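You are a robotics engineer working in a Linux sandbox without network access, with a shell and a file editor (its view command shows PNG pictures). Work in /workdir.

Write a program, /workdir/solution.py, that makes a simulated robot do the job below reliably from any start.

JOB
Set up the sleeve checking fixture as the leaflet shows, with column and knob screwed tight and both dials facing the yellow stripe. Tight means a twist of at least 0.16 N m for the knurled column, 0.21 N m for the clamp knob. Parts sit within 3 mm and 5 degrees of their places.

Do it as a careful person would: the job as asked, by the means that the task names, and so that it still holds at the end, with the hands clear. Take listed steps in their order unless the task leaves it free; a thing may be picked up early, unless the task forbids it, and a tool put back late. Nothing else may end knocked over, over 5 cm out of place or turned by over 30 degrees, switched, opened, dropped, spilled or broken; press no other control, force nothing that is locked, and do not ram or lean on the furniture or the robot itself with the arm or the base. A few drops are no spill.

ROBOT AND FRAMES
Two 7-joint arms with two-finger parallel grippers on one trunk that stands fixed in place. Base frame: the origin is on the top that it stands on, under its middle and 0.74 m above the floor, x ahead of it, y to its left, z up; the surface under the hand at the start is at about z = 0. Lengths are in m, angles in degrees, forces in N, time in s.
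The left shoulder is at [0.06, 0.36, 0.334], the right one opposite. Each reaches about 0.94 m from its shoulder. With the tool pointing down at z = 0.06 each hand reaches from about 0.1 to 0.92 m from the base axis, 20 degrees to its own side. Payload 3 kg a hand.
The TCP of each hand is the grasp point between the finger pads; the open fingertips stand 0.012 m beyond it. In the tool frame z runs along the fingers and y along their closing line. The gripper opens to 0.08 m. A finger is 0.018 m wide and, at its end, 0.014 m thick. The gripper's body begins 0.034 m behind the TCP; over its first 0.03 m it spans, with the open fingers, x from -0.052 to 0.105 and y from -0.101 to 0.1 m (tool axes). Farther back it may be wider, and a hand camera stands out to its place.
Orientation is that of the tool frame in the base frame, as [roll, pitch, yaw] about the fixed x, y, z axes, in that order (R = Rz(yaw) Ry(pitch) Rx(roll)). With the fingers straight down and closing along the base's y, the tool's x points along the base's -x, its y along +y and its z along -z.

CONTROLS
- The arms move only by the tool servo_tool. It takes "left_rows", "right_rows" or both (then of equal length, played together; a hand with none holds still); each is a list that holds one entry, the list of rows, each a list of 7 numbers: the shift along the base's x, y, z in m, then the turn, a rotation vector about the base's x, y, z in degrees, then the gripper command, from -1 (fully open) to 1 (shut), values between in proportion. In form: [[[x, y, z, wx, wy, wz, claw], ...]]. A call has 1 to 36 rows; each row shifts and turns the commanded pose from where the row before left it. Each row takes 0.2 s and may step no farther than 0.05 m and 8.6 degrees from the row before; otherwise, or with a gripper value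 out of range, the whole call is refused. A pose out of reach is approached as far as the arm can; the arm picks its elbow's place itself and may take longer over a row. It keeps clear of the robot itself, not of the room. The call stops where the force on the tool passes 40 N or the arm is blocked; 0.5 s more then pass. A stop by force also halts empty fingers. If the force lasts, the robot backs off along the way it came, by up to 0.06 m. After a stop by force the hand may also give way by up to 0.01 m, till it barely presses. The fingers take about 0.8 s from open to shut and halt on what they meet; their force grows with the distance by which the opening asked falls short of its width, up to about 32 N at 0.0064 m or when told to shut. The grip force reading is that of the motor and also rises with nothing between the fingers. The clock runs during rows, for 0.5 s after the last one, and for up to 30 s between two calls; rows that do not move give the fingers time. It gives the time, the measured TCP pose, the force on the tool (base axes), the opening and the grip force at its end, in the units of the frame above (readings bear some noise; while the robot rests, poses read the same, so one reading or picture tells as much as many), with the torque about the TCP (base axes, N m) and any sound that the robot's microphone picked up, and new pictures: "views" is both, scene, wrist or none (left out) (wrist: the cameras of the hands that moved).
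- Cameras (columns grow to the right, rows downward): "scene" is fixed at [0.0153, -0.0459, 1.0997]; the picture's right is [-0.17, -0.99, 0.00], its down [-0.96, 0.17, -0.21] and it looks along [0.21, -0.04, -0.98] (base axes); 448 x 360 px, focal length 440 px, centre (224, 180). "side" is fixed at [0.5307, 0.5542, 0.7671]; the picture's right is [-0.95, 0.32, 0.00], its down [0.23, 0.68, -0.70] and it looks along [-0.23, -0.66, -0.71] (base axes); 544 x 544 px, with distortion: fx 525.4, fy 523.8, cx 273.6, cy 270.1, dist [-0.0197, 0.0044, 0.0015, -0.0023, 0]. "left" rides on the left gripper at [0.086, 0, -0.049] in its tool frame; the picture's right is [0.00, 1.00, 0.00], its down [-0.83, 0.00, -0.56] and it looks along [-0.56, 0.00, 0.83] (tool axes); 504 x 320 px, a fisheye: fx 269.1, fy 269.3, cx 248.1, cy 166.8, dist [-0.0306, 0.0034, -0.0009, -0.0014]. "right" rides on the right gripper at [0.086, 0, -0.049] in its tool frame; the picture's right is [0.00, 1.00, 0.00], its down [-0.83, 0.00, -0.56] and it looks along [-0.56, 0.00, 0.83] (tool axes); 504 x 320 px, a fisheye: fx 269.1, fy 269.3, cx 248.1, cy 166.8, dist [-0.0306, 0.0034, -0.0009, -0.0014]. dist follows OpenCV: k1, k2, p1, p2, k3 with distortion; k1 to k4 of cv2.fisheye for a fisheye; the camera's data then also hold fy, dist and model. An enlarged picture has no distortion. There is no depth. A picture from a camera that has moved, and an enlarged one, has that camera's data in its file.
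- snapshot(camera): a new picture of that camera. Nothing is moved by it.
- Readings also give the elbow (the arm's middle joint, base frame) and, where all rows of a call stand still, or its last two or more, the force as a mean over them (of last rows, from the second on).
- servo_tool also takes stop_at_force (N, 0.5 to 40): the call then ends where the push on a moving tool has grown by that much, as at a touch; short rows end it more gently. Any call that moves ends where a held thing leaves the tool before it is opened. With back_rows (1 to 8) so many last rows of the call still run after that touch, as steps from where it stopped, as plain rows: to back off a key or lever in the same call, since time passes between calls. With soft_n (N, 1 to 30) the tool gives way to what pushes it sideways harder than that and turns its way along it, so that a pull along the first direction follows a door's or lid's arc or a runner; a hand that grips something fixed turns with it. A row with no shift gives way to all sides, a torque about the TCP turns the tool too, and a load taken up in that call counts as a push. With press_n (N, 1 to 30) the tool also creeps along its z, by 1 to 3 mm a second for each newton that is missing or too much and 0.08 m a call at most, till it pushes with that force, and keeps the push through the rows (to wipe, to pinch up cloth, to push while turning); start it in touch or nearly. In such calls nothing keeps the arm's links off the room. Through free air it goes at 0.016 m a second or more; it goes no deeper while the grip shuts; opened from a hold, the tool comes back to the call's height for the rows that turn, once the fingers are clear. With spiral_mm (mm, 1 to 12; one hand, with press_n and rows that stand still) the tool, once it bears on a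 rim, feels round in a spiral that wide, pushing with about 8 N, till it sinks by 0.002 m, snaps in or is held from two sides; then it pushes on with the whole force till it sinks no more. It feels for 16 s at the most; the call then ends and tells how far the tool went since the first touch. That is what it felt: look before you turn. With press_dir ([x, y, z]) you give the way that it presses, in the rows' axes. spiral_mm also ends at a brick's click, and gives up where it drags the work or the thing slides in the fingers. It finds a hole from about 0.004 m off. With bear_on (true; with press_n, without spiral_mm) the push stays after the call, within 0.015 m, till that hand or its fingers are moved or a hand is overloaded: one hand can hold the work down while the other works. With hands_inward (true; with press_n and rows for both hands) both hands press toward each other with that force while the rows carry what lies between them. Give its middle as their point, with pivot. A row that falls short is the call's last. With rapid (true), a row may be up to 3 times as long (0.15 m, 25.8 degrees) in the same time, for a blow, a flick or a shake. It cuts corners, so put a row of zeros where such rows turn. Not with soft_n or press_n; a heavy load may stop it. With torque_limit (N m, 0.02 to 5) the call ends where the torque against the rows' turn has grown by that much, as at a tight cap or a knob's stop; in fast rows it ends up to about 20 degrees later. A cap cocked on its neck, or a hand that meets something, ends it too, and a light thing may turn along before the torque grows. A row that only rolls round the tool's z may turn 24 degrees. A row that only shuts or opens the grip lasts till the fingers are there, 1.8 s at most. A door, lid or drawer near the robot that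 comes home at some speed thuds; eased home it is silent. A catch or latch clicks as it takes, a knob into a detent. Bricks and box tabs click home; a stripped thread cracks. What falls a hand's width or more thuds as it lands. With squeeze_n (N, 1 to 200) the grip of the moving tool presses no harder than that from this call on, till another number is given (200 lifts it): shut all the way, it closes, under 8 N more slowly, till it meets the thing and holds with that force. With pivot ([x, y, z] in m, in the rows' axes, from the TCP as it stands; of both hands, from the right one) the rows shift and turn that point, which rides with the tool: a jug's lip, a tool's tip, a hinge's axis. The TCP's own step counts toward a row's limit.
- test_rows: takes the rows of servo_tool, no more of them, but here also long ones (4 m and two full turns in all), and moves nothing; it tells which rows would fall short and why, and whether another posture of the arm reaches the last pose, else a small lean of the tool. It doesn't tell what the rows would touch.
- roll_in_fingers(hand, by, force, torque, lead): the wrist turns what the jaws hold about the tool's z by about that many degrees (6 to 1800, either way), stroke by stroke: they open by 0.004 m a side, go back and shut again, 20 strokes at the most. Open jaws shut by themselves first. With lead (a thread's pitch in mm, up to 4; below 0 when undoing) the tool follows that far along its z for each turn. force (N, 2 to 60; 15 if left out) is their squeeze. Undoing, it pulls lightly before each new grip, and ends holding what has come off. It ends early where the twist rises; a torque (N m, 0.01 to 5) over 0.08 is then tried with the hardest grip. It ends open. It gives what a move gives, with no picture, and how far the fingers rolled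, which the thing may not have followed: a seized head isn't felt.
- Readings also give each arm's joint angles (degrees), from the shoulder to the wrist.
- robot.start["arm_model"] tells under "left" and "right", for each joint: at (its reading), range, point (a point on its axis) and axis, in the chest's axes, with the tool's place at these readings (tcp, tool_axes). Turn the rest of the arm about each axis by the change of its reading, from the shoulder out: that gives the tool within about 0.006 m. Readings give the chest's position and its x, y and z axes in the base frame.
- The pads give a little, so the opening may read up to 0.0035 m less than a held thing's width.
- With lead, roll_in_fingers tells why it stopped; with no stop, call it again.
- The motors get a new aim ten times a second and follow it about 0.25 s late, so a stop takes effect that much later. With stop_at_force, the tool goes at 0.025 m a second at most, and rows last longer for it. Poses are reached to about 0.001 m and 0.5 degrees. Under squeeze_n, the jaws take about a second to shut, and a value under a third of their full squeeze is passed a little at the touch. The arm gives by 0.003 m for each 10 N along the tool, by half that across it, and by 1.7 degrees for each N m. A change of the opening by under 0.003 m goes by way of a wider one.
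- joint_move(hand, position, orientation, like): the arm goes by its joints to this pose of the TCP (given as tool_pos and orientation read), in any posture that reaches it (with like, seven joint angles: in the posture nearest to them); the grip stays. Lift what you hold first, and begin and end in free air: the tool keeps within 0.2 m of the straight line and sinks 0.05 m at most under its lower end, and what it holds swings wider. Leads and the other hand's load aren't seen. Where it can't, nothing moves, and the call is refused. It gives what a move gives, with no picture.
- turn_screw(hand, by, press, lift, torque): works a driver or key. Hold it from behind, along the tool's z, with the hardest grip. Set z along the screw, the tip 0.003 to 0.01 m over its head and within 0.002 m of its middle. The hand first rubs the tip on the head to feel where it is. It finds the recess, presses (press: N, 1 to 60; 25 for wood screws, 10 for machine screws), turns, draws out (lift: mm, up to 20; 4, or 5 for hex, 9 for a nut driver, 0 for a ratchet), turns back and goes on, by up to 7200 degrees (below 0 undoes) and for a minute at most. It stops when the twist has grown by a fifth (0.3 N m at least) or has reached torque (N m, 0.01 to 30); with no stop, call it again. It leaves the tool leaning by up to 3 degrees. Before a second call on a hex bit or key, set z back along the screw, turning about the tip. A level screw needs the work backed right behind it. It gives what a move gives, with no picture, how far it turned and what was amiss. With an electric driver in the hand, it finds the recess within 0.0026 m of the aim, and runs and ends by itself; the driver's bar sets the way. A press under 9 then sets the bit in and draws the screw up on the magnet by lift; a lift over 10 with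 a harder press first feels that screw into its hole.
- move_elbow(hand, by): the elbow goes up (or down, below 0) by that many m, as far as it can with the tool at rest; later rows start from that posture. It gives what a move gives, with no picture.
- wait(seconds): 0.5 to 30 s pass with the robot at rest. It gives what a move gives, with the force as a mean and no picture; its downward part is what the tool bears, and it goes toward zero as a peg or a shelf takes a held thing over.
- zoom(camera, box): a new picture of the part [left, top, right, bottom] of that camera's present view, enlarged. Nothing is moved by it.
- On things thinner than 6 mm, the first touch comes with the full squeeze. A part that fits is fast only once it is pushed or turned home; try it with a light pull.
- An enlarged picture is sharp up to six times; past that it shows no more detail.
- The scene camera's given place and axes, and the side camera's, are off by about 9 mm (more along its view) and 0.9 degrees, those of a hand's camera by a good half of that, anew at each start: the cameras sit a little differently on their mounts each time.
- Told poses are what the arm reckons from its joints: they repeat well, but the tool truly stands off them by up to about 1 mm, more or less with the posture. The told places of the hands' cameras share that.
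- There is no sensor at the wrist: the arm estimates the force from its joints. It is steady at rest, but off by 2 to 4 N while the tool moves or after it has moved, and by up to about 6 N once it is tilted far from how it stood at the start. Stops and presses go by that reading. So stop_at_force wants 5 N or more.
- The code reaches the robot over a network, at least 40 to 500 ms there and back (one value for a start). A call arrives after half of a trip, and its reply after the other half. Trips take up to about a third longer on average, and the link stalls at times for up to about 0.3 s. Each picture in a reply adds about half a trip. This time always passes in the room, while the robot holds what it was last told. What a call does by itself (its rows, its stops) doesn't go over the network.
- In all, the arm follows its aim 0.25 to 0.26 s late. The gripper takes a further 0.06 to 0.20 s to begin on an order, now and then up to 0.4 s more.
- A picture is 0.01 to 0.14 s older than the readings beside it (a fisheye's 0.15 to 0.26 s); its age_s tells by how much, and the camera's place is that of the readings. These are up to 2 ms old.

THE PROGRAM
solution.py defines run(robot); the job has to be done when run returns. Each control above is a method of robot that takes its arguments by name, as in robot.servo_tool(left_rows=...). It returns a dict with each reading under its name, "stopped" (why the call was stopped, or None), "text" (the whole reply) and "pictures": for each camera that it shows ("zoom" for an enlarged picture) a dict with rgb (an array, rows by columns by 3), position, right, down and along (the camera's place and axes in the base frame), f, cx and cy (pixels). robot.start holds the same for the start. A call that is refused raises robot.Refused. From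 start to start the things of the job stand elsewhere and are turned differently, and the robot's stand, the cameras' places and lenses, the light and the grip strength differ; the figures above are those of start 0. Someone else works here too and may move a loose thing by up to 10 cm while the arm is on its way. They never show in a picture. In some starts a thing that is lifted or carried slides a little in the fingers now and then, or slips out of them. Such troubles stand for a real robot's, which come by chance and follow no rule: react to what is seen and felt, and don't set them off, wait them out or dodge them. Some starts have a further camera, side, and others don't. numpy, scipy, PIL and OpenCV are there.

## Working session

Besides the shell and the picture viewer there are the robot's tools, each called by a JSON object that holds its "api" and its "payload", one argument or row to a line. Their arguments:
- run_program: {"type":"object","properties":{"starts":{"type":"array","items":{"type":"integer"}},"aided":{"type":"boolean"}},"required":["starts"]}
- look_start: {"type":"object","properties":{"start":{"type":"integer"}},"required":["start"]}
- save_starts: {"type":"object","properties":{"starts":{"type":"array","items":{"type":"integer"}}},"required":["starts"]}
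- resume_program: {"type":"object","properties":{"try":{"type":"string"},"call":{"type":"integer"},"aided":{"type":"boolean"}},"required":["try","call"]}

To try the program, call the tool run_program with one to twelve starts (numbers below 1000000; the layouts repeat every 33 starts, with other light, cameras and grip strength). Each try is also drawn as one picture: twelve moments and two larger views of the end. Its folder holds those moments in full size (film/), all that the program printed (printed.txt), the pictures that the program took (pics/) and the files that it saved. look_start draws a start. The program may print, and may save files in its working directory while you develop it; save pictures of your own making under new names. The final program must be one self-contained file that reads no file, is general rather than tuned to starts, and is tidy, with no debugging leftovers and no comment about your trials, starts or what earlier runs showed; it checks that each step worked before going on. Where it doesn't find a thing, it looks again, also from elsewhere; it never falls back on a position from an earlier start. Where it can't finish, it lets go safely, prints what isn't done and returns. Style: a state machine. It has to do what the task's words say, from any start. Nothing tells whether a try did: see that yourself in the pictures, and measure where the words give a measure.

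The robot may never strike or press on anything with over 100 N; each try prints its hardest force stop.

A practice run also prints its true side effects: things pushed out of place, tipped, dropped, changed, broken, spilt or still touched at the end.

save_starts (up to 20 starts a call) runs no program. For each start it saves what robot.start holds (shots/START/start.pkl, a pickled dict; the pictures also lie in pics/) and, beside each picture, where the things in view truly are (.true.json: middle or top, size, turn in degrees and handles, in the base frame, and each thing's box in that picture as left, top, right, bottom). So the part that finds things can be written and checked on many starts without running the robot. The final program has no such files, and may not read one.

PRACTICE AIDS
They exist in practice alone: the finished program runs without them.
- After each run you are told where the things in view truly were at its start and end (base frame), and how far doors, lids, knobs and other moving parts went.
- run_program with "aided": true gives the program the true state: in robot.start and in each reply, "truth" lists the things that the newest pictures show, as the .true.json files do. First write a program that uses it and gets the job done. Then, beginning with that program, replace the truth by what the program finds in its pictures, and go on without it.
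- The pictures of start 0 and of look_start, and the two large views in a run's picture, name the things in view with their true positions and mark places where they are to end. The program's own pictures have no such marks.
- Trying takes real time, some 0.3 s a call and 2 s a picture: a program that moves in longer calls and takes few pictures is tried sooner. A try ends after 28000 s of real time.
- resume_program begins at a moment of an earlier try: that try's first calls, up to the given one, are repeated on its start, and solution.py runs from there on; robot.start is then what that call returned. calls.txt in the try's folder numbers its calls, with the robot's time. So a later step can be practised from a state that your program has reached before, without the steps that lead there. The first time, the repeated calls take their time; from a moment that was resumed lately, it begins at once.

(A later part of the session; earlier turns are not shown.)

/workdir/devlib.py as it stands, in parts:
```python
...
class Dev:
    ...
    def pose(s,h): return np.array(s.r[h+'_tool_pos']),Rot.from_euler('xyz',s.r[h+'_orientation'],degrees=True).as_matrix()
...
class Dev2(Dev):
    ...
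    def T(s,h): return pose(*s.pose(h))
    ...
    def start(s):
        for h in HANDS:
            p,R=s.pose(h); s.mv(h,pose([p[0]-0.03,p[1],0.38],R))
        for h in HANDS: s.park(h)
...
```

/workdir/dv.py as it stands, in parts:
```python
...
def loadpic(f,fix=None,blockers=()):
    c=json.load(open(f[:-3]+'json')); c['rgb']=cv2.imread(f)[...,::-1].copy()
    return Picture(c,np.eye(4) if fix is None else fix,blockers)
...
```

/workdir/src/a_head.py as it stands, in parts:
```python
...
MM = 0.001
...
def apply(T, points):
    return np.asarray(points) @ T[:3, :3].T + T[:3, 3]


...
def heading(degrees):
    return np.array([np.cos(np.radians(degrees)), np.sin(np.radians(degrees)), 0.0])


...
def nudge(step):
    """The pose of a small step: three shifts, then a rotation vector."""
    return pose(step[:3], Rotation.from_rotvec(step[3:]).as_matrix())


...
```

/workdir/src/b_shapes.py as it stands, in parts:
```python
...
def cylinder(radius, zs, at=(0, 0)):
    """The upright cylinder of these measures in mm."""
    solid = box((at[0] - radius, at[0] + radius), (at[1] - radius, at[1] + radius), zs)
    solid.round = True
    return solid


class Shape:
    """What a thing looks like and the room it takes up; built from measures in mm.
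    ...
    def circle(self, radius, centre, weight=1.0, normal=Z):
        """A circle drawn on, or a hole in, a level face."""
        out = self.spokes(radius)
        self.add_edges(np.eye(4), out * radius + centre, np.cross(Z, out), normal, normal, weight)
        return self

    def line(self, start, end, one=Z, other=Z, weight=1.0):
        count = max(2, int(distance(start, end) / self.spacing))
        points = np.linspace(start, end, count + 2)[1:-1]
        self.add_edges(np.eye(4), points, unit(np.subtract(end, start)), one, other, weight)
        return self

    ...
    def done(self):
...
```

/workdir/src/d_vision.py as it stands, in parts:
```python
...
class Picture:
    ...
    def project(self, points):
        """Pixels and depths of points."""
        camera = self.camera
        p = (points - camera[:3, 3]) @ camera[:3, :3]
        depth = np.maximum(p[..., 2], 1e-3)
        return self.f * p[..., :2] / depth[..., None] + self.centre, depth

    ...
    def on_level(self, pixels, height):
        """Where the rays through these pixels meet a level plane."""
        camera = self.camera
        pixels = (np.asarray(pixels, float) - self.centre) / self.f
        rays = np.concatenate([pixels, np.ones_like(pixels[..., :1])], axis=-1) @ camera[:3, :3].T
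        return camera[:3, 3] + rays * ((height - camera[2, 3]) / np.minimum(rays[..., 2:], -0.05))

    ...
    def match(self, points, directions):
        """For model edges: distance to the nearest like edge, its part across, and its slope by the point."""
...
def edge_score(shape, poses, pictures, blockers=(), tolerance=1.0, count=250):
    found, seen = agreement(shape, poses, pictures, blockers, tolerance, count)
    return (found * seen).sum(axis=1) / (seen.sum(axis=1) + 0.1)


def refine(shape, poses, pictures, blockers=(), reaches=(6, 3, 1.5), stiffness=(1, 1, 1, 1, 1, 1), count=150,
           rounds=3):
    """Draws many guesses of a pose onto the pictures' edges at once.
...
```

```bash
cd /workdir && cat devlib.py exp.py dv.py mont.py; cat shots/0/pics/000_scene.true.json | head -c 5000
```

```text
import cv2, numpy as np, time, pickle
from scipy.spatial.transform import Rotation as Rot
def rot(v): return Rot.from_rotvec(np.radians(v)).as_matrix()
DOWN=np.diag([-1.,1,-1])
def ori(yaw=0,pitch=0,roll=0): return rot([0,0,yaw])@rot([0,pitch,0])@rot([roll,0,0])@DOWN
class Dev:
    def __init__(s,robot):
        s.robot=robot; s.r=dict(robot.start); s.claw={'left':-1,'right':-1}
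    def pose(s,h): return np.array(s.r[h+'_tool_pos']),Rot.from_euler('xyz',s.r[h+'_orientation'],degrees=True).as_matrix()
    def call(s,name,**k):
        r=getattr(s.robot,name)(**k); s.r.update(r); return r
    def rows(s,h,p,R,step=0.04,turn=8.0):
        p0,R0=s.pose(h)
        d=np.array(p)-p0; w=np.degrees(Rot.from_matrix(R@R0.T).as_rotvec())
        n=int(max(1,np.ceil(np.linalg.norm(d)/step),np.ceil(np.linalg.norm(w)/turn)))
        return [[*map(float,d/n),*map(float,w/n),s.claw[h]]]*n
    def go(s,h,p,R=None,step=0.04,turn=8.0,**k):
        if R is None: R=s.pose(h)[1]
        rows=s.rows(h,p,R,step,turn)
        for i in range(0,len(rows),36):
            r=s.call('servo_tool',**{h+'_rows':[rows[i:i+36]]},**k)
        q,Q=s.pose(h)
        print('go',h,np.round(p,4),'err mm',np.round((q-p)*1e3,1),'deg %.2f'%np.degrees(Rot.from_matrix(Q@R.T).magnitude()),r['stopped'],'F',r.get(h+'_wrist_force'))
        return r
    def grip(s,h,w,**k):
        s.claw[h]=float(np.clip(1-2*w/0.08,-1,1))
        r=s.call('servo_tool',**{h+'_rows':[[[0,0,0,0,0,0,s.claw[h]]]]},**k)
        print('grip',h,w,r[h+'_finger_gap'],r[h+'_gripper_force'],r['stopped'])
        return r
CAM_P=np.array([0.086,0,-0.049]); CAM_R=np.array([[0,1,0],[-0.8264,0,-0.5631],[-0.5631,0,0.8264]]).T
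def proj(c,P):
    d=np.atleast_2d(P)-np.array(c['position'])
    x,y,z=d@np.array(c['right']),d@np.array(c['down']),d@np.array(c['along'])
    if c.get('model')=='fisheye':
        r=np.hypot(x,y)+1e-12; th=np.arctan2(r,z); k=c['dist']
        td=th*(1+k[0]*th**2+k[1]*th**4+k[2]*th**6+k[3]*th**8)
        return np.c_[c['f']*td*x/r+c['cx'],c['fy']*td*y/r+c['cy']]
    return np.c_[c['f']*x/z+c['cx'],c['f']*y/z+c['cy']]
def wristcam(d,h):
    p,R=d.pose(h); c=dict(d.robot.start['pictures'][h]); M=R@CAM_R
    c.update(position=p+R@CAM_P,right=M[:,0],down=M[:,1],along=M[:,2]); return c
def zoomat(d,h,P,rad):
    c=wristcam(d,h); u=proj(c,P)[0]; r=max(42,rad*c['f']/np.linalg.norm(P-c['position']))
    box=[int(max(0,u[0]-r)),int(max(0,u[1]-r)),int(min(504,u[0]+r)),int(min(320,u[1]+r))]
    return d.robot.zoom(camera=h,box=box)['pictures']['zoom']
def lookpose(P,dist,yaw,elev):
    # camera axis pointing at P, heading yaw, elev deg below horizontal
    R=rot([0,0,yaw])@rot([0,elev-55.73,0])@DOWN
    a=R@CAM_R[:,2]
    return np.array(P)-dist*a-R@CAM_P,R
def mkbase():
    s=Shape(2.0); s.solids.append(box((-55,50),(-100,100),(0,22)))
    for c in [(0,0),(-28,0),(14,24.25),(14,-24.25),(0,-76)]: s.circle(7.4,(*c,22))
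    s.outline([(-53.7,-60.3,22),(-42.3,-60.3,22),(-42.3,60.3,22),(-53.7,60.3,22)])
    s.line((50,-80,22),(50,80,22))
    return s.done()
class Dev2(Dev):
    def __init__(s,robot):
        super().__init__(robot)
        s.arms={h:Arm(robot.start['arm_model'][h],np.array(robot.start['chest position'])) for h in HANDS}
        s.fix={h:np.eye(4) for h in HANDS}; s.truth={}
    def T(s,h): return pose(*s.pose(h))
    def jm(s,h,T):
        q,st=s.arms[h].postures(T[None]); k=st[0].argmin()
        if not np.isfinite(st[0,k]): print('no ik',h,T[:3,3]); return False
        try: r=s.call('joint_move',hand=h,position=T[:3,3].tolist(),orientation=Rotation.from_matrix(T[:3,:3]).as_euler('xyz',degrees=True).tolist(),like=np.degrees(q[0,k]).tolist())
        except s.robot.Refused as e: print('refused',e); return False
        if r['stopped']: print('jm stopped',r['stopped'])
        return True
    def mv(s,h,T,step=0.04,**k):
        rows=s.rows(h,T[:3,3],T[:3,:3],step)
        r=s.call('servo_tool',**{h+'_rows':[rows[:36]]},**k)
        e=(s.T(h)[:3,3]-T[:3,3])*1e3
        if r['stopped'] or np.abs(e).max()>2: print(' mv',h,e.round(1),r['stopped'],r[h+'_wrist_force'])
        return r
    def park(s,h):
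        sg=1 if h=='left' else -1
        s.jm(h,pose([0.3,sg*0.6,0.35],ori(sg*45)))
    def pic(s,h,P,rad): return Picture(zoomat(s,h,np.array(P),rad),s.fix[h])
    def start(s):
        for h in HANDS:
            p,R=s.pose(h); s.mv(h,pose([p[0]-0.03,p[1],0.38],R))
        for h in HANDS: s.park(h)
    def calib(s,B):
        from scipy.optimize import least_squares
        sh=mkbase(); obs=[]
        for h in HANDS:
            for dist,yaw,el in [(0.25,0,80),(0.2,60,60),(0.2,-60,60),(0.2,0,50)]:
                s.jm(h,pose(*lookpose(B[:3,3],dist,yaw,el)))
                p=s.pic(h,B[:3,3],0.09); n=40 if not obs else 12
                G=np.array([shifted(B,[a,b,0]) for a in np.arange(-n,n+1,4)*MM for b in np.arange(-n,n+1,4)*MM])
                G=refine(sh,G,[p],reaches=(8,4,2,1)); sc=edge_score(sh,G,[p],tolerance=1.5); T=G[sc.argmax()]
                if not obs: B=pose([*T[:2,3],0],axes(Z,T[:3,0]))
                obs.append((h,p.told,inverse(p.told)@T)); print('cal',h,sc.max().round(2))
            s.park(h)
        C=np.array([[a,b,0.022] for a in (-.04,.04) for b in (-.06,.06)])
        def res(x):
            F={'left':nudge(x[:6]),'right':nudge(x[6:12])}; Bx=pose([x[12],x[13],0],turn(Z,x[14]))
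            return np.concatenate([(apply(t@F[h]@o,C)-apply(Bx,C)).ravel() for h,t,o in obs])*1e3
        x=least_squares(res,np.r_[np.zeros(12),B[:2,3],0]).x
        s.fix['left'][:]=nudge(x[:6]); s.fix['right'][:]=nudge(x[6:12]); s.B=pose([x[12],x[13],0],turn(Z,x[14]))
        print('CAL',repr(x.round(5).tolist()),res(x).reshape(-1,4,3).mean(1).round(1).tolist())
    def setcal(s,x):
        x=np.array(x); s.fix['left'][:]=nudge(x[:6]); s.fix['right'][:]=nudge(x[6:12]); s.B=pose([x[12],x[13],0],turn(Z,x[14]))
CAL12=[-0.00055, 0.00137, 0.00872, 0.01163, -0.00088, 0.00475, -0.00461, 0.00354, 0.00679, 0.00027, -0.00628, -0.00309, 0.34067, -0.07971, 0.01438]
def brief(r,h):
    keep=[l for l in r['text'].split('\n') if not any(l.startswith(k) for k in ('left_','right_','chest','time_s','left joints','right joints'))]
    print('   t',r['time_s'],r[h+'_tool_pos'],r[h+'_orientation'],'F',r[h+'_wrist_force'],'M',r[h+'_wrist_torque'],'gap',r[h+'_finger_gap'],r[h+'_gripper_force'],' | '.join(keep))
def still(d,h,n=1,**k):
    r=d.call('servo_tool',**{h+'_rows':[[[0,0,0,0,0,0,d.claw[h]]]*n]},**k); brief(r,h); return r
def pick(d,h,P,gz,yaw,w):
    G=pose(np.array(P)+Z*gz,ori(yaw))
    assert d.jm(h,shifted(G,Z*0.08)); d.grip(h,w); d.mv(h,G); d.grip(h,0); d.mv(h,shifted(G,Z*0.12)); return G
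def run(robot):
    d=Dev2(robot); d.start(); d.setcal(CAL12); B=d.B
    for h,P,dist,yaw,el,rad in [('right',[0.452,-0.211,0.015],0.2,20,80,0.04),('right',[0.452,-0.211,0.015],0.2,20,50,0.04),('right',[0.473,-0.442,0.009],0.18,0,80,0.025),('right',[0.276,-0.542,0.009],0.25,0,88,0.06),('right',[0.412,-0.465,0.02],0.22,0,80,0.06),('right',[0.412,-0.465,0.02],0.22,0,50,0.06),('left',[0.19,-0.183,0.006],0.22,-42,88,0.1)]:
        if h=='left': d.park('right')
        if d.jm(h,pose(*lookpose(P,dist,yaw,el))): d.pic(h,P,rad)
    h='left'
    G=pick(d,h,[0.469,0.064,0],0.027,0,0.04)
    H=apply(B,[-0.028,0,0.022]); top=pose(H+Z*(0.027+0.003),ori(0))
    d.jm(h,shifted(top,Z*0.06)); d.mv(h,top); d.pic(h,H+Z*0.01,0.04)
    for off in (0,1,2,-1,-2):
        print('plain',off); d.mv(h,shifted(top,X*off*MM)); brief(d.mv(h,shifted(top,X*off*MM-Z*0.018),stop_at_force=8),h); d.mv(h,shifted(d.T(h),Z*(top[2,3]-d.T(h)[2,3])))
    for off in (3,0):
        print('spiral',off); d.mv(h,shifted(top,Y*off*MM)); still(d,h,press_n=10,spiral_mm=4)
        if off: d.mv(h,shifted(d.T(h),Z*(top[2,3]-d.T(h)[2,3])))
    d.grip(h,0.03); d.mv(h,shifted(top,Z*0.1))
    G=pick(d,h,[0.19,0.036,0],0.056,0,0.05)
    H=apply(B,[0,0.076,0.022]); top=pose(H+Z*(0.056+0.018),ori(0))
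    d.jm(h,shifted(top,Z*0.05)); d.mv(h,top); d.pic(h,H+Z*0.02,0.05)
    print('column'); brief(d.mv(h,shifted(top,-Z*0.02),stop_at_force=6),h)
    still(d,h,press_n=6,spiral_mm=3)
    for k in range(5):
        r=d.call('roll_in_fingers',hand=h,by=1800,force=15,torque=0.22,lead=1.5); brief(r,h)
        d.pic(h,H+Z*0.02,0.05)
    d.mv(h,shifted(top,Z*0.1))
# offline helpers
import glob,json,os,sys,pickle,time
exec(''.join(open(f).read() for f in sorted(glob.glob('/workdir/src/*.py'))))
from mont import mont
def loadpic(f,fix=None,blockers=()):
    c=json.load(open(f[:-3]+'json')); c['rgb']=cv2.imread(f)[...,::-1].copy()
    return Picture(c,np.eye(4) if fix is None else fix,blockers)
def overlay(pic,items,scale=1.0,edges=False,blockers=(),crop=None):
    im=cv2.resize(pic.rgb[...,::-1].copy(),None,fx=scale,fy=scale,interpolation=cv2.INTER_CUBIC)
    def dot(u,c):
        x,y=np.rint((u+0.5)*scale-0.5).astype(int)
        if 0<=x<im.shape[1] and 0<=y<im.shape[0]: cv2.rectangle(im,(x,y),(x+(scale>1.4),y+(scale>1.4)),c,-1)
    if edges:
        for u in pic.edges[1:]:
            x,y=np.rint((u+0.5)*scale-0.5).astype(int)
            if 0<=x<im.shape[1] and 0<=y<im.shape[0]: im[y,x]=(255,255,0)
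    for shape,T in items:
        p,d,w,_=visible_edges(shape,T[None],pic,blockers,5000)
        W=place_all(T[None],p); u=pic.project(W)[0][0]; r=pic.match(W,place_all(T[None],d,False))[0][0]
        for ui,wi,ri in zip(u,w[0],r):
            if wi>0: dot(ui,(0,255,0) if ri<1.3 else (255,0,255))
    return im
import sys,cv2,numpy as np
def mont(files,out,cols,scale=1.0,labels=None):
    ims=[cv2.imread(f) if isinstance(f,str) else f for f in files]
    ims=[cv2.resize(i,None,fx=scale,fy=scale,interpolation=cv2.INTER_CUBIC if scale>1 else cv2.INTER_AREA) for i in ims]
    h=max(i.shape[0] for i in ims); w=max(i.shape[1] for i in ims)
    rows=(len(ims)+cols-1)//cols
    M=np.zeros((rows*h,cols*w,3),np.uint8)
    for k,i in enumerate(ims):
        i=i.copy()
        if labels: cv2.putText(i,str(labels[k]),(3,14),0,0.5,(0,255,0),1)
        M[k//cols*h:k//cols*h+i.shape[0],k%cols*w:k%cols*w+i.shape[1]]=i
    cv2.imwrite(out,M)
if __name__=='__main__':
    import os
    mont(sys.argv[4:],sys.argv[1],int(sys.argv[2]),float(sys.argv[3]),[os.path.basename(f) for f in sys.argv[4:]])
{"time_s": 0.0, "things": [{"name": "rest button", "centre": [0.171, -0.06, 0.012], "size": [0.014, 0.014, 0.024], "yaw": -28.0, "tilt": 0, "foot_top_z": [0.0, 0.024]}, {"name": "rest button", "centre": [0.483, 0.202, 0.012], "size": [0.014, 0.014, 0.024], "yaw": 168.0, "tilt": 0, "foot_top_z": [0.0, 0.024], "box": [97, 110, 103, 117]}, {"name": "rest button", "centre": [0.565, 0.208, 0.012], "size": [0.014, 0.014, 0.024], "yaw": -107.0, "tilt": 0, "foot_top_z": [0.0, 0.024], "box": [91, 82, 97, 89]}, {"name": "centring spigot", "centre": [0.187, -0.004, 0.017], "size": [0.037, 0.037, 0.034], "yaw": -80.0, "tilt": 0, "foot_top_z": [0.0, 0.034], "box": [188, 200, 204, 216]}, {"name": "guide pillar", "centre":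 [0.308, 0.283, 0.05], "size": [0.02, 0.02, 0.088], "yaw": -97.0, "tilt": 0, "foot_top_z": [0.006, 0.094], "box": [64, 173, 80, 186]}, {"name": "master sleeve", "centre": [0.067, -0.219, 0.015], "size": [0.056, 0.056, 0.03], "yaw": 56.0, "tilt": 0, "foot_top_z": [0.0, 0.03], "box": [278, 229, 302, 252]}, {"name": "gauge bridge", "centre": [0.227, -0.458, 0.017], "size": [0.184, 0.028, 0.012], "yaw": -139.0, "tilt": 8, "foot_top_z": [0.0, 0.034], "box": [336, 135, 399, 185]}, {"name": "thick washer", "centre": [0.453, -0.473, 0.012], "size": [0.026, 0.026, 0.008], "yaw": -103.0, "tilt": 0, "foot_top_z": [0.008, 0.016], "box": [347, 76, 355, 86]}, {"name": "stem bush", "centre": [0.461, 0.078, 0.01], "size": [0.02, 0.02, 0.02], "yaw": -121.0, "tilt": 0, "foot_top_z": [0.0, 0.02], "box": [144, 109, 152, 117]}, {"name": "dial gauge", "centre": [0.196, -0.144, 0.009], "size": [0.044, 0.018, 0.092], "yaw": 12.0, "tilt": 90, "foot_top_z": [0.0, 0.018], "box": [233, 185, 267, 203]}, {"name": "stem bush", "centre": [0.231, -0.071, 0.01], "size": [0.02, 0.02, 0.02], "yaw": -106.0, "tilt": 0, "foot_top_z": [0.0, 0.02], "box": [215, 183, 223, 191]}, {"name": "dial gauge", "centre": [0.405, -0.554, 0.009], "size": [0.044, 0.018, 0.092], "yaw": -85.0, "tilt": 90, "foot_top_z": [0.0, 0.018]}, {"name": "knurled column", "centre": [0.24, -0.213, 0.045], "size": [0.026, 0.026, 0.089], "yaw": -146.0, "tilt": 0, "foot_top_z": [0.0, 0.089], "box": [267, 165, 280, 180]}, {"name": "clamp knob", "centre": [0.565, -0.294, 0.01], "size": [0.033, 0.033, 0.019], "yaw": -63.0, "tilt": 0, "foot_top_z": [0.0, 0.019], "box": [271, 48, 284, 62]}, {"name": "fixture leaflet", "centre": [0.611, -0.036, 0.133], "size": [0.42, 0.193, 0.265], "yaw": -90.0, "tilt": 0, "foot_top_z": [0.0, 0.265], "box": [96, 0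, 264, 102]}, {"name": "gauge parts board", "centre": [0.345, -0.375, 0.024], "size": [0.24, 0.244, 0.048], "yaw": -90.0, "tilt": 0, "foot_top_z": [0.0, 0.048], "box": [271, 77, 380, 178]}]}
```

View /workdir/tmp/leaf.png

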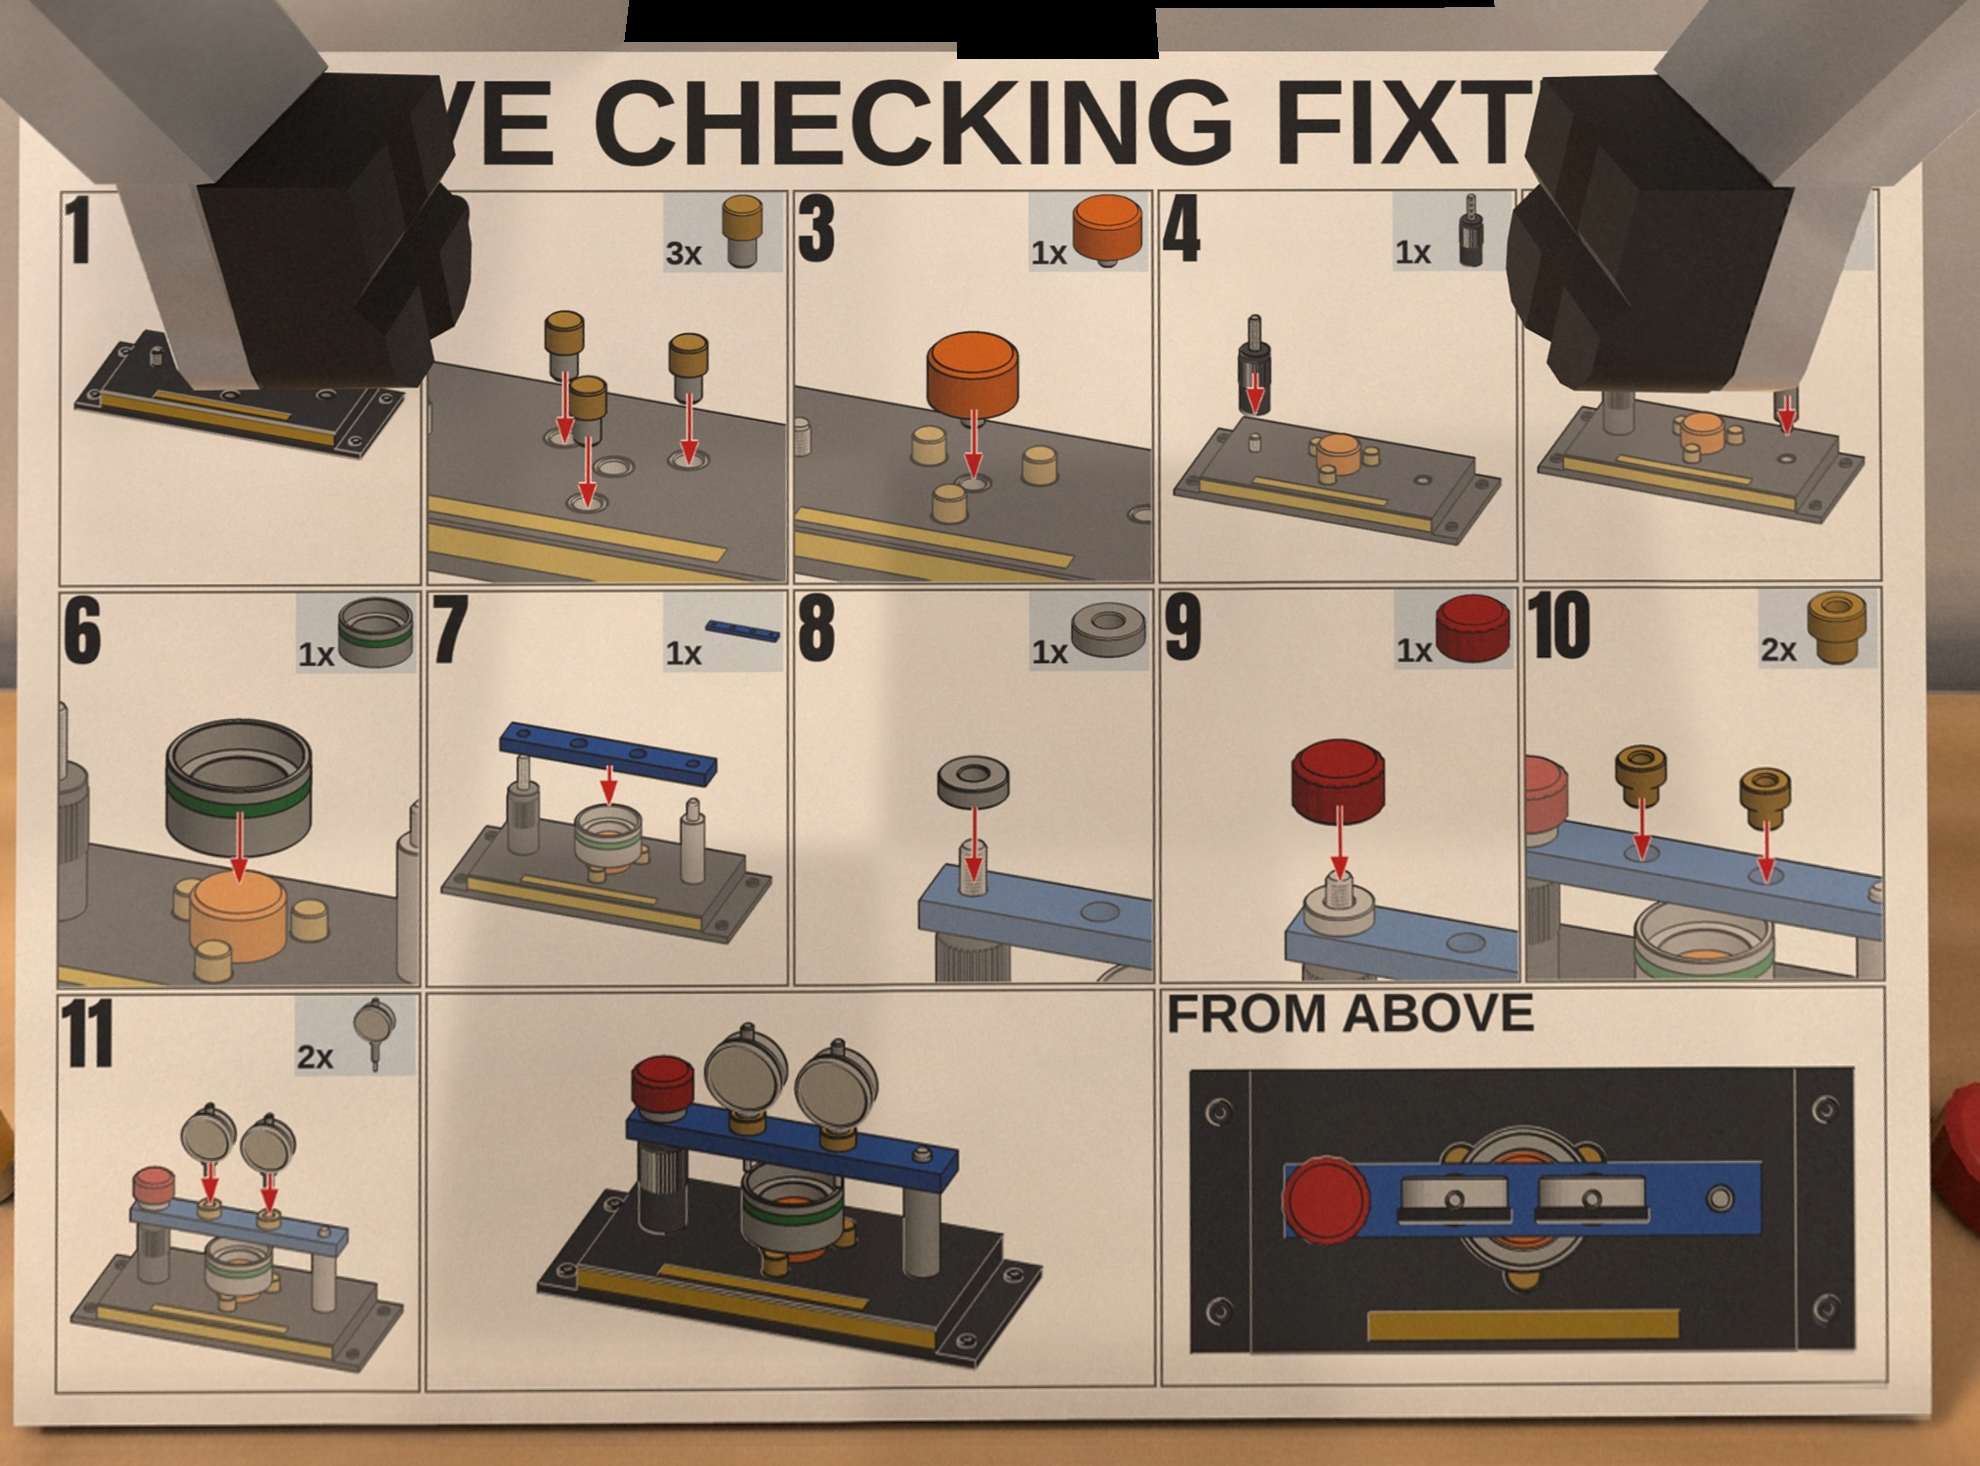

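```bash
cd /workdir && ls runs runs/011_start12/pics | head -60; python3 mont.py tmp/m.png 3 1.0 runs/011_start12/pics/008*.png runs/011_start12/pics/010*.png runs/011_start12/pics/013*.png runs/011_start12/pics/015*.png runs/011_start12/pics/017*.png runs/011_start12/pics/019*.png; python3 -c "
import json
seen={}
import glob
for f in glob.glob('shots/12/pics/*.true.json'):
    for t in json.load(open(f))['things']:
        seen[(t['name'],tuple(t['centre']))]=t
for k,t in sorted(seen.items()): print(t['name'],t['centre'],t['size'],t['yaw'],t['tilt'],t['foot_top_z'])
"
```

```text
runs:
003_start0
004_start0
005_start0
006_start0
007_start0
008_start5
009_start12
010_start12
011_start12

runs/011_start12/pics:
000_left.json
000_left.png
000_right.json
000_right.png
000_scene.json
000_scene.png
000_side.json
000_side.png
008_zoom.json
008_zoom.png
010_zoom.json
010_zoom.png
012_zoom.json
012_zoom.png
015_zoom.json
015_zoom.png
017_zoom.json
017_zoom.png
030_zoom.json
030_zoom.png
067_zoom.json
067_zoom.png
073_zoom.json
073_zoom.png
076_zoom.json
076_zoom.png
079_zoom.json
079_zoom.png
082_zoom.json
082_zoom.png
085_zoom.json
085_zoom.png
centring spigot [0.548, 0.241, 0.017] [0.037, 0.037, 0.034] 67.0 0 [0.0, 0.034]
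clamp knob [0.329, -0.369, 0.018] [0.033, 0.033, 0.019] 135.0 0 [0.008, 0.027]
dial gauge [0.276, -0.542, 0.009] [0.044, 0.018, 0.092] -21.0 90 [0.0, 0.018]
dial gauge [0.412, -0.465, 0.024] [0.044, 0.018, 0.092] -97.0 72 [-0.012, 0.06]
fixture leaflet [0.602, -0.133, 0.133] [0.42, 0.193, 0.265] -90.0 0 [0.0, 0.265]
gauge bridge [0.19, -0.183, 0.006] [0.184, 0.028, 0.012] -132.0 0 [0.0, 0.012]
guide pillar [0.345, 0.25, 0.05] [0.02, 0.02, 0.088] -90.0 0 [0.006, 0.094]
knurled column [0.19, 0.036, 0.045] [0.026, 0.026, 0.089] 1.0 0 [0.0, 0.089]
master sleeve [0.452, -0.211, 0.015] [0.056, 0.056, 0.03] 156.0 0 [0.0, 0.03]
pin block [0.34, 0.2, 0.01] [0.19, 0.184, 0.019] -90.0 0 [0.0, 0.019]
rest button [0.211, 0.245, 0.012] [0.014, 0.014, 0.024] -78.0 0 [0.0, 0.024]
rest button [0.429, -0.112, 0.012] [0.014, 0.014, 0.024] -157.0 0 [0.0, 0.024]
rest button [0.469, 0.064, 0.012] [0.014, 0.014, 0.024] 95.0 0 [0.0, 0.024]
stem bush [0.224, 0.14, 0.01] [0.02, 0.02, 0.02] -88.0 0 [0.0, 0.02]
stem bush [0.241, -0.05, 0.01] [0.02, 0.02, 0.02] -32.0 0 [0.0, 0.02]
thick washer [0.473, -0.442, 0.009] [0.026, 0.026, 0.008] -53.0 28 [-0.003, 0.022][ WARN:0@0.031] global loadsave.cpp:275 findDecoder imread_('runs/011_start12/pics/013*.png'): can't open/read file: check file path/integrity
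[ WARN:0@0.051] global loadsave.cpp:275 findDecoder imread_('runs/011_start12/pics/019*.png'): can't open/read file: check file path/integrity
Traceback (most recent call last):
  File "/workdir/mont.py", line 15, in <module>
    mont(sys.argv[4:],sys.argv[1],int(sys.argv[2]),float(sys.argv[3]),[os.path.basename(f) for f in sys.argv[4:]])
    ~~~~^^^^^^^^^^^^^^^^^^^^^^^^^^^^^^^^^^^^^^^^^^^^^^^^^^^^^^^^^^^^^^^^^^^^^^^^^^^^^^^^^^^^^^^^^^^^^^^^^^^^^^^^^^
  File "/workdir/mont.py", line 4, in mont
    ims=[cv2.resize(i,None,fx=scale,fy=scale,interpolation=cv2.INTER_CUBIC if scale>1 else cv2.INTER_AREA) for i in ims]
         ~~~~~~~~~~^^^^^^^^^^^^^^^^^^^^^^^^^^^^^^^^^^^^^^^^^^^^^^^^^^^^^^^^^^^^^^^^^^^^^^^^^^^^^^^^^^^^^^^
cv2.error: OpenCV(4.12.0) /io/opencv/modules/imgproc/src/resize.cpp:4208: error: (-215:Assertion failed) !ssize.empty() in function 'resize'
```

View /workdir/tmp/m.png

```text
The path /workdir/tmp/m.png does not exist. Please provide a valid path.
```

```bash
cd /workdir && python3 mont.py tmp/m.png 3 1.0 runs/011_start12/pics/{008,010,012,015,017,085}_zoom.png
```

```text
(no output)
```

View /workdir/tmp/m.png

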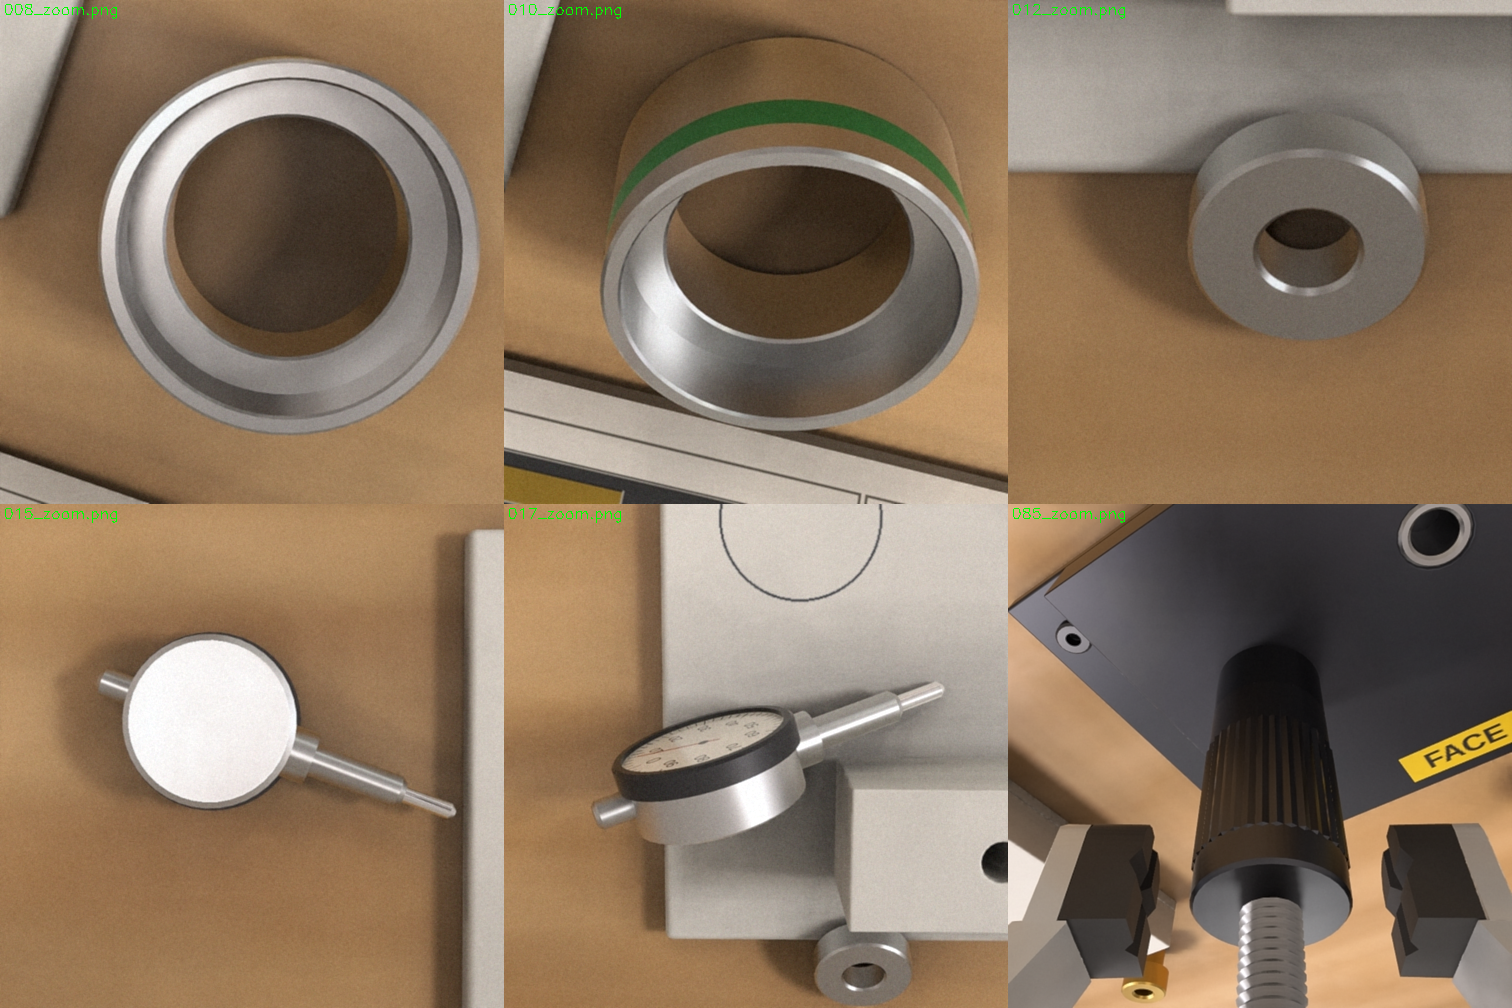

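```bash
cd /workdir && cat > t1.py <<'E'
from dv import *
CAL12=np.array([-0.00055, 0.00137, 0.00872, 0.01163, -0.00088, 0.00475, -0.00461, 0.00354, 0.00679, 0.00027, -0.00628, -0.00309, 0.34067, -0.07971, 0.01438])
F=nudge(CAL12[6:12])
P=lambda n: loadpic(f'runs/011_start12/pics/{n:03d}_zoom.png',F)
def vote(pics,T,rs,zs):
    a=np.linspace(0,2*np.pi,120,endpoint=False); out=np.c_[np.cos(a),np.sin(a),0*a]
    S=np.zeros((len(pics),len(rs),len(zs)))
    for k,p in enumerate(pics):
        pts=(out[None,None]*rs[:,None,None,None]+Z*zs[None,:,None,None])*MM
        r=p.match(apply(T,pts),np.broadcast_to(np.cross(Z,out)@T[:3,:3].T,pts.shape))[0]
        S[k]=np.exp(-0.5*(r/1.2)**2).mean(-1)
    from scipy.ndimage import maximum_filter
    M=S.mean(0); pk=np.argwhere((M==maximum_filter(M,5))&(M>0.22))
    for i,j in sorted(pk.tolist(),key=lambda t:-M[t[0],t[1]])[:16]: print('  r %.1f z %.1f'%(rs[i],zs[j]),S[:,i,j].round(2))
pics=[P(8),P(10)]
s=Shape(2); s.circle(28,(0,0,29.2)).circle(25,(0,0,30)); s.solids.append(cylinder(1,(0,1))); s.done()
G=np.array([pose([0.452+a,-0.211+b,0]) for a in np.arange(-3,4)*MM for b in np.arange(-3,4)*MM])
G=refine(s,G,pics,stiffness=(1,1,1,1e6,1e6,1e6)); sc=edge_score(s,G,pics,tolerance=2); T=G[sc.argmax()]; print(T[:3,3],sc.max())
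T[2,3]=0
vote(pics,T,np.arange(15,30,0.1),np.arange(-2,33,0.25))
# dial back: rectify at z=9
p=P(15)
c=np.array([0.276,-0.542]); 
def rect(p,c,yaw,z,w=110,h=60,sc=12):
    u,v=np.meshgrid((np.arange(w*sc)/sc-w/2)*MM,(np.arange(h*sc)/sc-h/2)*MM)
    W=np.r_[c,z]+u[...,None]*heading(yaw)+v[...,None]*heading(yaw-90)
    px=p.project(W)[0].astype(np.float32)
    im=cv2.remap(p.rgb[...,::-1].copy(),px[...,0],px[...,1],cv2.INTER_CUBIC)
    for k in range(0,w,5):
        cv2.line(im,(k*sc,0),(k*sc,10),(0,255,0)); cv2.putText(im,str(k-w//2),(k*sc-8,24),0,0.4,(0,255,0))
    for k in range(0,h,5):
        cv2.line(im,(0,k*sc),(10,k*sc),(0,255,0)); cv2.putText(im,str(k-h//2),(12,k*sc+4),0,0.4,(0,255,0))
    return im
print(p.on_level([[452,307],[103,177],[212,216]],0.009),p.on_level([[212,216]],0.018))
cv2.imwrite('tmp/m.png',rect(p,c,69,0.009))
E
python3 t1.py
```

```text
[ 0.4521897  -0.21072095  0.00117983] 0.7585280842515965
  r 25.0 z 30.8 [0.69 0.78]
  r 28.0 z 30.8 [0.63 0.81]
  r 19.2 z 18.5 [0.77 0.59]
  r 27.3 z 31.2 [0.66 0.65]
  r 19.3 z 19.8 [0.68 0.58]
  r 18.8 z 3.0 [0.57 0.37]
  r 18.5 z 20.5 [0.5  0.44]
  r 28.2 z 19.8 [0.44 0.44]
  r 27.3 z 29.5 [0.43 0.42]
  r 28.0 z 25.2 [0.39 0.46]
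  r 28.9 z 26.8 [0.39 0.44]
  r 27.2 z 23.8 [0.46 0.33]
  r 27.9 z 28.0 [0.48 0.31]
  r 24.9 z 19.8 [0.54 0.23]
  r 19.2 z 1.2 [0.5  0.27]
  r 27.3 z 28.5 [0.35 0.41]
[[ 0.29127406 -0.49882322  0.009     ]
 [ 0.25980729 -0.58398808  0.009     ]
 [ 0.26923504 -0.55741667  0.009     ]] [[ 0.26926299 -0.5569735   0.018     ]]
```

View /workdir/tmp/m.png

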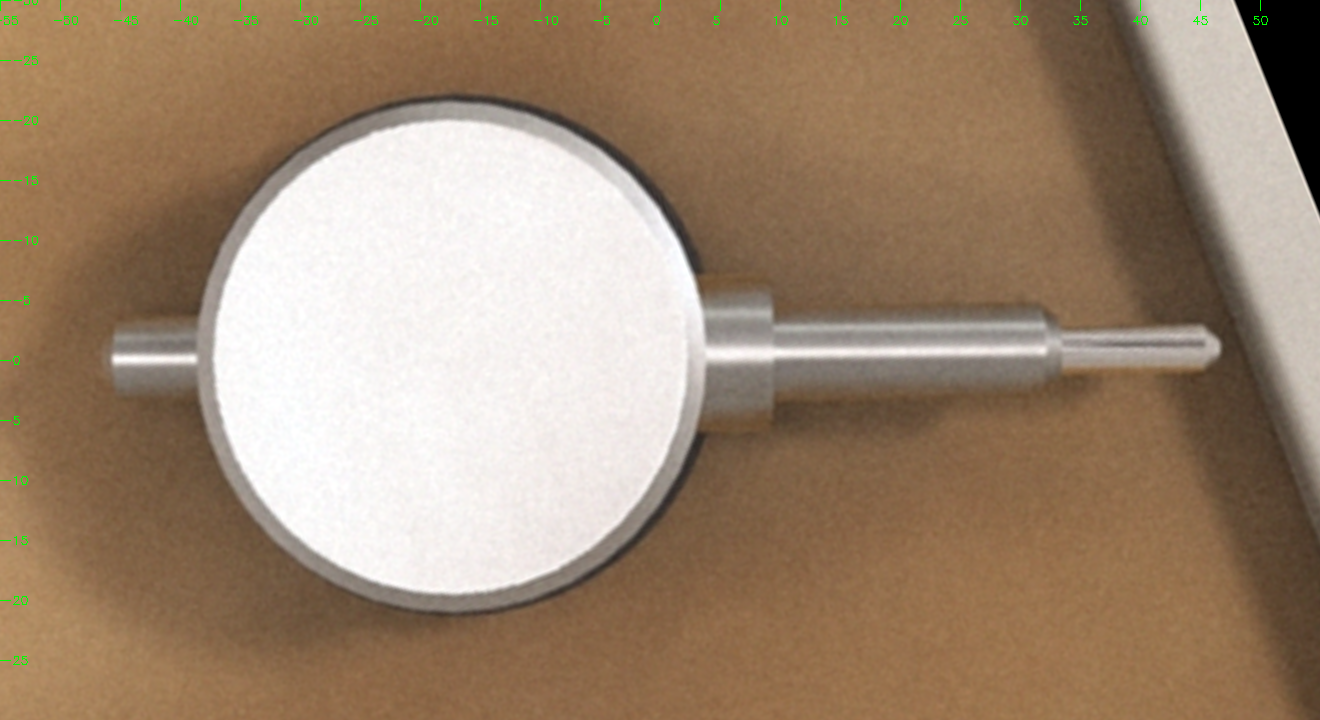

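```bash
cd /workdir
python3 - <<'E'
import pickle,numpy as np,glob
s=pickle.load(open('shots/0/start.pkl','rb'))
print(s['arm_model']['left'])
print([ (k,np.round(pickle.load(open(f'shots/{k}/start.pkl','rb'))['pictures']['scene']['position'],2).tolist()) for k in range(0,33,4)])
print([k for k in range(33) if 'side' in pickle.load(open(f'shots/{k}/start.pkl','rb'))['pictures']])
E
ls runs/011_start12 runs/011_start12/film; python3 mont.py tmp/m.png 3 1.0 runs/011_start12/film/$(ls runs/011_start12/film | sed -n 3p) runs/011_start12/film/$(ls runs/011_start12/film | sed -n 9p) shots/0/pics/000_side.png
```

```text
{'at': [34.96, 20.65, 4.62, 91.6, -1.76, 67.82, 40.01], 'range': [[-164.0, 164.0], [-99.0, 99.0], [-164.0, 164.0], [6.0, 174.0], [-164.0, 164.0], [-33.0, 179.0], [-209.0, 119.0]], 'point': [[0.06, 0.36, 0.0], [0.06, 0.36, 0.0], [0.1513, 0.2961, 0.2957], [0.2106, 0.2466, 0.2667], [0.5087, 0.0003, 0.1981], [0.5087, 0.0003, 0.1981], [0.5762, -0.0562, 0.0911]], 'axis': [[0.0, 0.0, -1.0], [0.573, 0.8196, 0.0], [-0.289, 0.2021, -0.9357], [0.6328, 0.7738, -0.0284], [-0.71, 0.5945, 0.3775], [0.642, 0.7667, 0.0], [0.0, 0.0, 1.0]], 'slides': [False, False, False, False, False, False, False], 'tcp': [0.5762, -0.0562, -0.0089], 'tool_axes': [[-1.0, -0.0012, 0.0], [-0.0012, 1.0, 0.0], [0.0, 0.0, -1.0]]}
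[(0, [0.02, -0.05, 1.1]), (4, [0.0, -0.12, 1.11]), (8, [0.02, 0.01, 1.05]), (12, [0.05, -0.15, 1.12]), (16, [0.06, 0.12, 1.15]), (20, [-0.0, 0.01, 1.08]), (24, [0.06, 0.06, 1.1]), (28, [0.0, -0.08, 1.14]), (32, [-0.05, 0.07, 1.09])]
[0, 1, 2, 3, 4, 5, 6, 7, 8, 9, 10, 11, 12, 13, 14, 15, 16, 17, 18, 19, 20, 21, 22, 23, 24, 25, 26, 27, 28, 29, 30, 31, 32]
runs/011_start12:
calls.txt
film
film.png
pics
printed.txt
solution.py

runs/011_start12/film:
00_0s.png
01_11s.png
02_22s.png
03_28s.png
04_40s.png
05_50s.png
06_66s.png
07_77s.png
08_150s.png
09_188s.png
10_219s.png
11_235s.png
```

View /workdir/tmp/m.png

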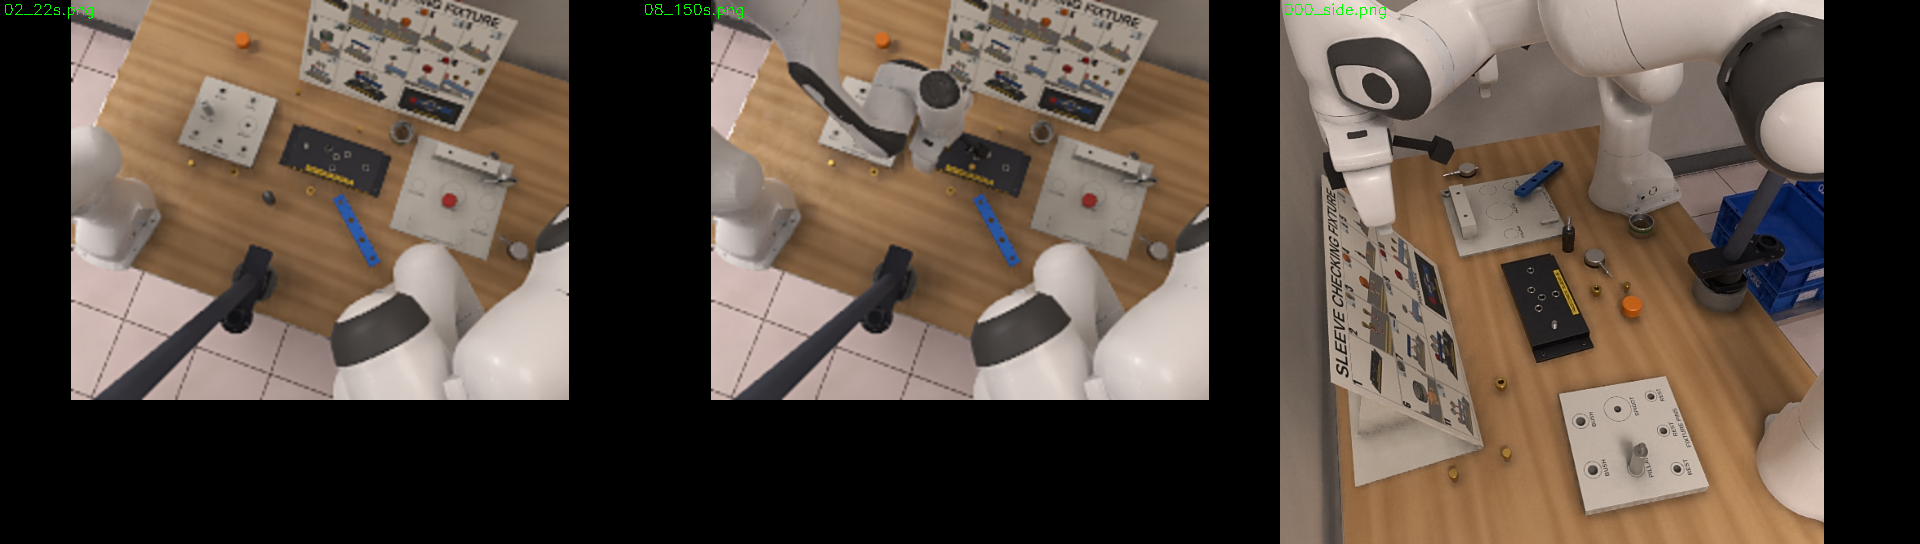

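```bash
cd /workdir && df -h . | tail -1; du -sh runs shots; python3 - <<'E'
import pickle,numpy as np
s=pickle.load(open('shots/0/start.pkl','rb'))
print([k for k in s]); print({k:(v if k!='rgb' else 0) for k,v in s['pictures']['left'].items()})
E
cat runs/011_start12/calls.txt | sed -n 5,14p; python3 mont.py tmp/m.png 6 0.6 runs/008_start5/pics/*_zoom.png
```

```text
/dev/vda        252G  1.6G   80G   2% /
83M	runs
111M	shots
['stopped', 'text', 'time_s', 'left_tool_pos', 'left_orientation', 'left_wrist_force', 'left_wrist_torque', 'left_finger_gap', 'left_gripper_force', 'left_joint angles', 'left_elbow', 'right_tool_pos', 'right_orientation', 'right_wrist_force', 'right_wrist_torque', 'right_finger_gap', 'right_gripper_force', 'right_joint angles', 'right_elbow', 'chest position', 'chest axes', 'pictures', 'arm_model']
{'position': array([ 0.4906, -0.0554,  0.3743]), 'right': array([-2.3e-03,  1.0e+00, -2.0e-04]), 'down': array([0.8265, 0.002 , 0.563 ]), 'along': array([ 0.563 ,  0.0011, -0.8265]), 'f': 269.1, 'cx': 248.1, 'cy': 166.8, 'fy': 269.3, 'dist': array([-0.0306,  0.0034, -0.0009, -0.0014]), 'model': 'fisheye', 'age_s': 0.229, 'rgb': 0}
5 10.7 s joint_move
6 10.9 s zoom
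7 13.1 s joint_move
8 13.2 s zoom
9 15.6 s joint_move
10 15.8 s zoom
11 17.6 s joint_move
12 17.9 s zoom
13 19.4 s joint_move
14 19.6 s zoom
```

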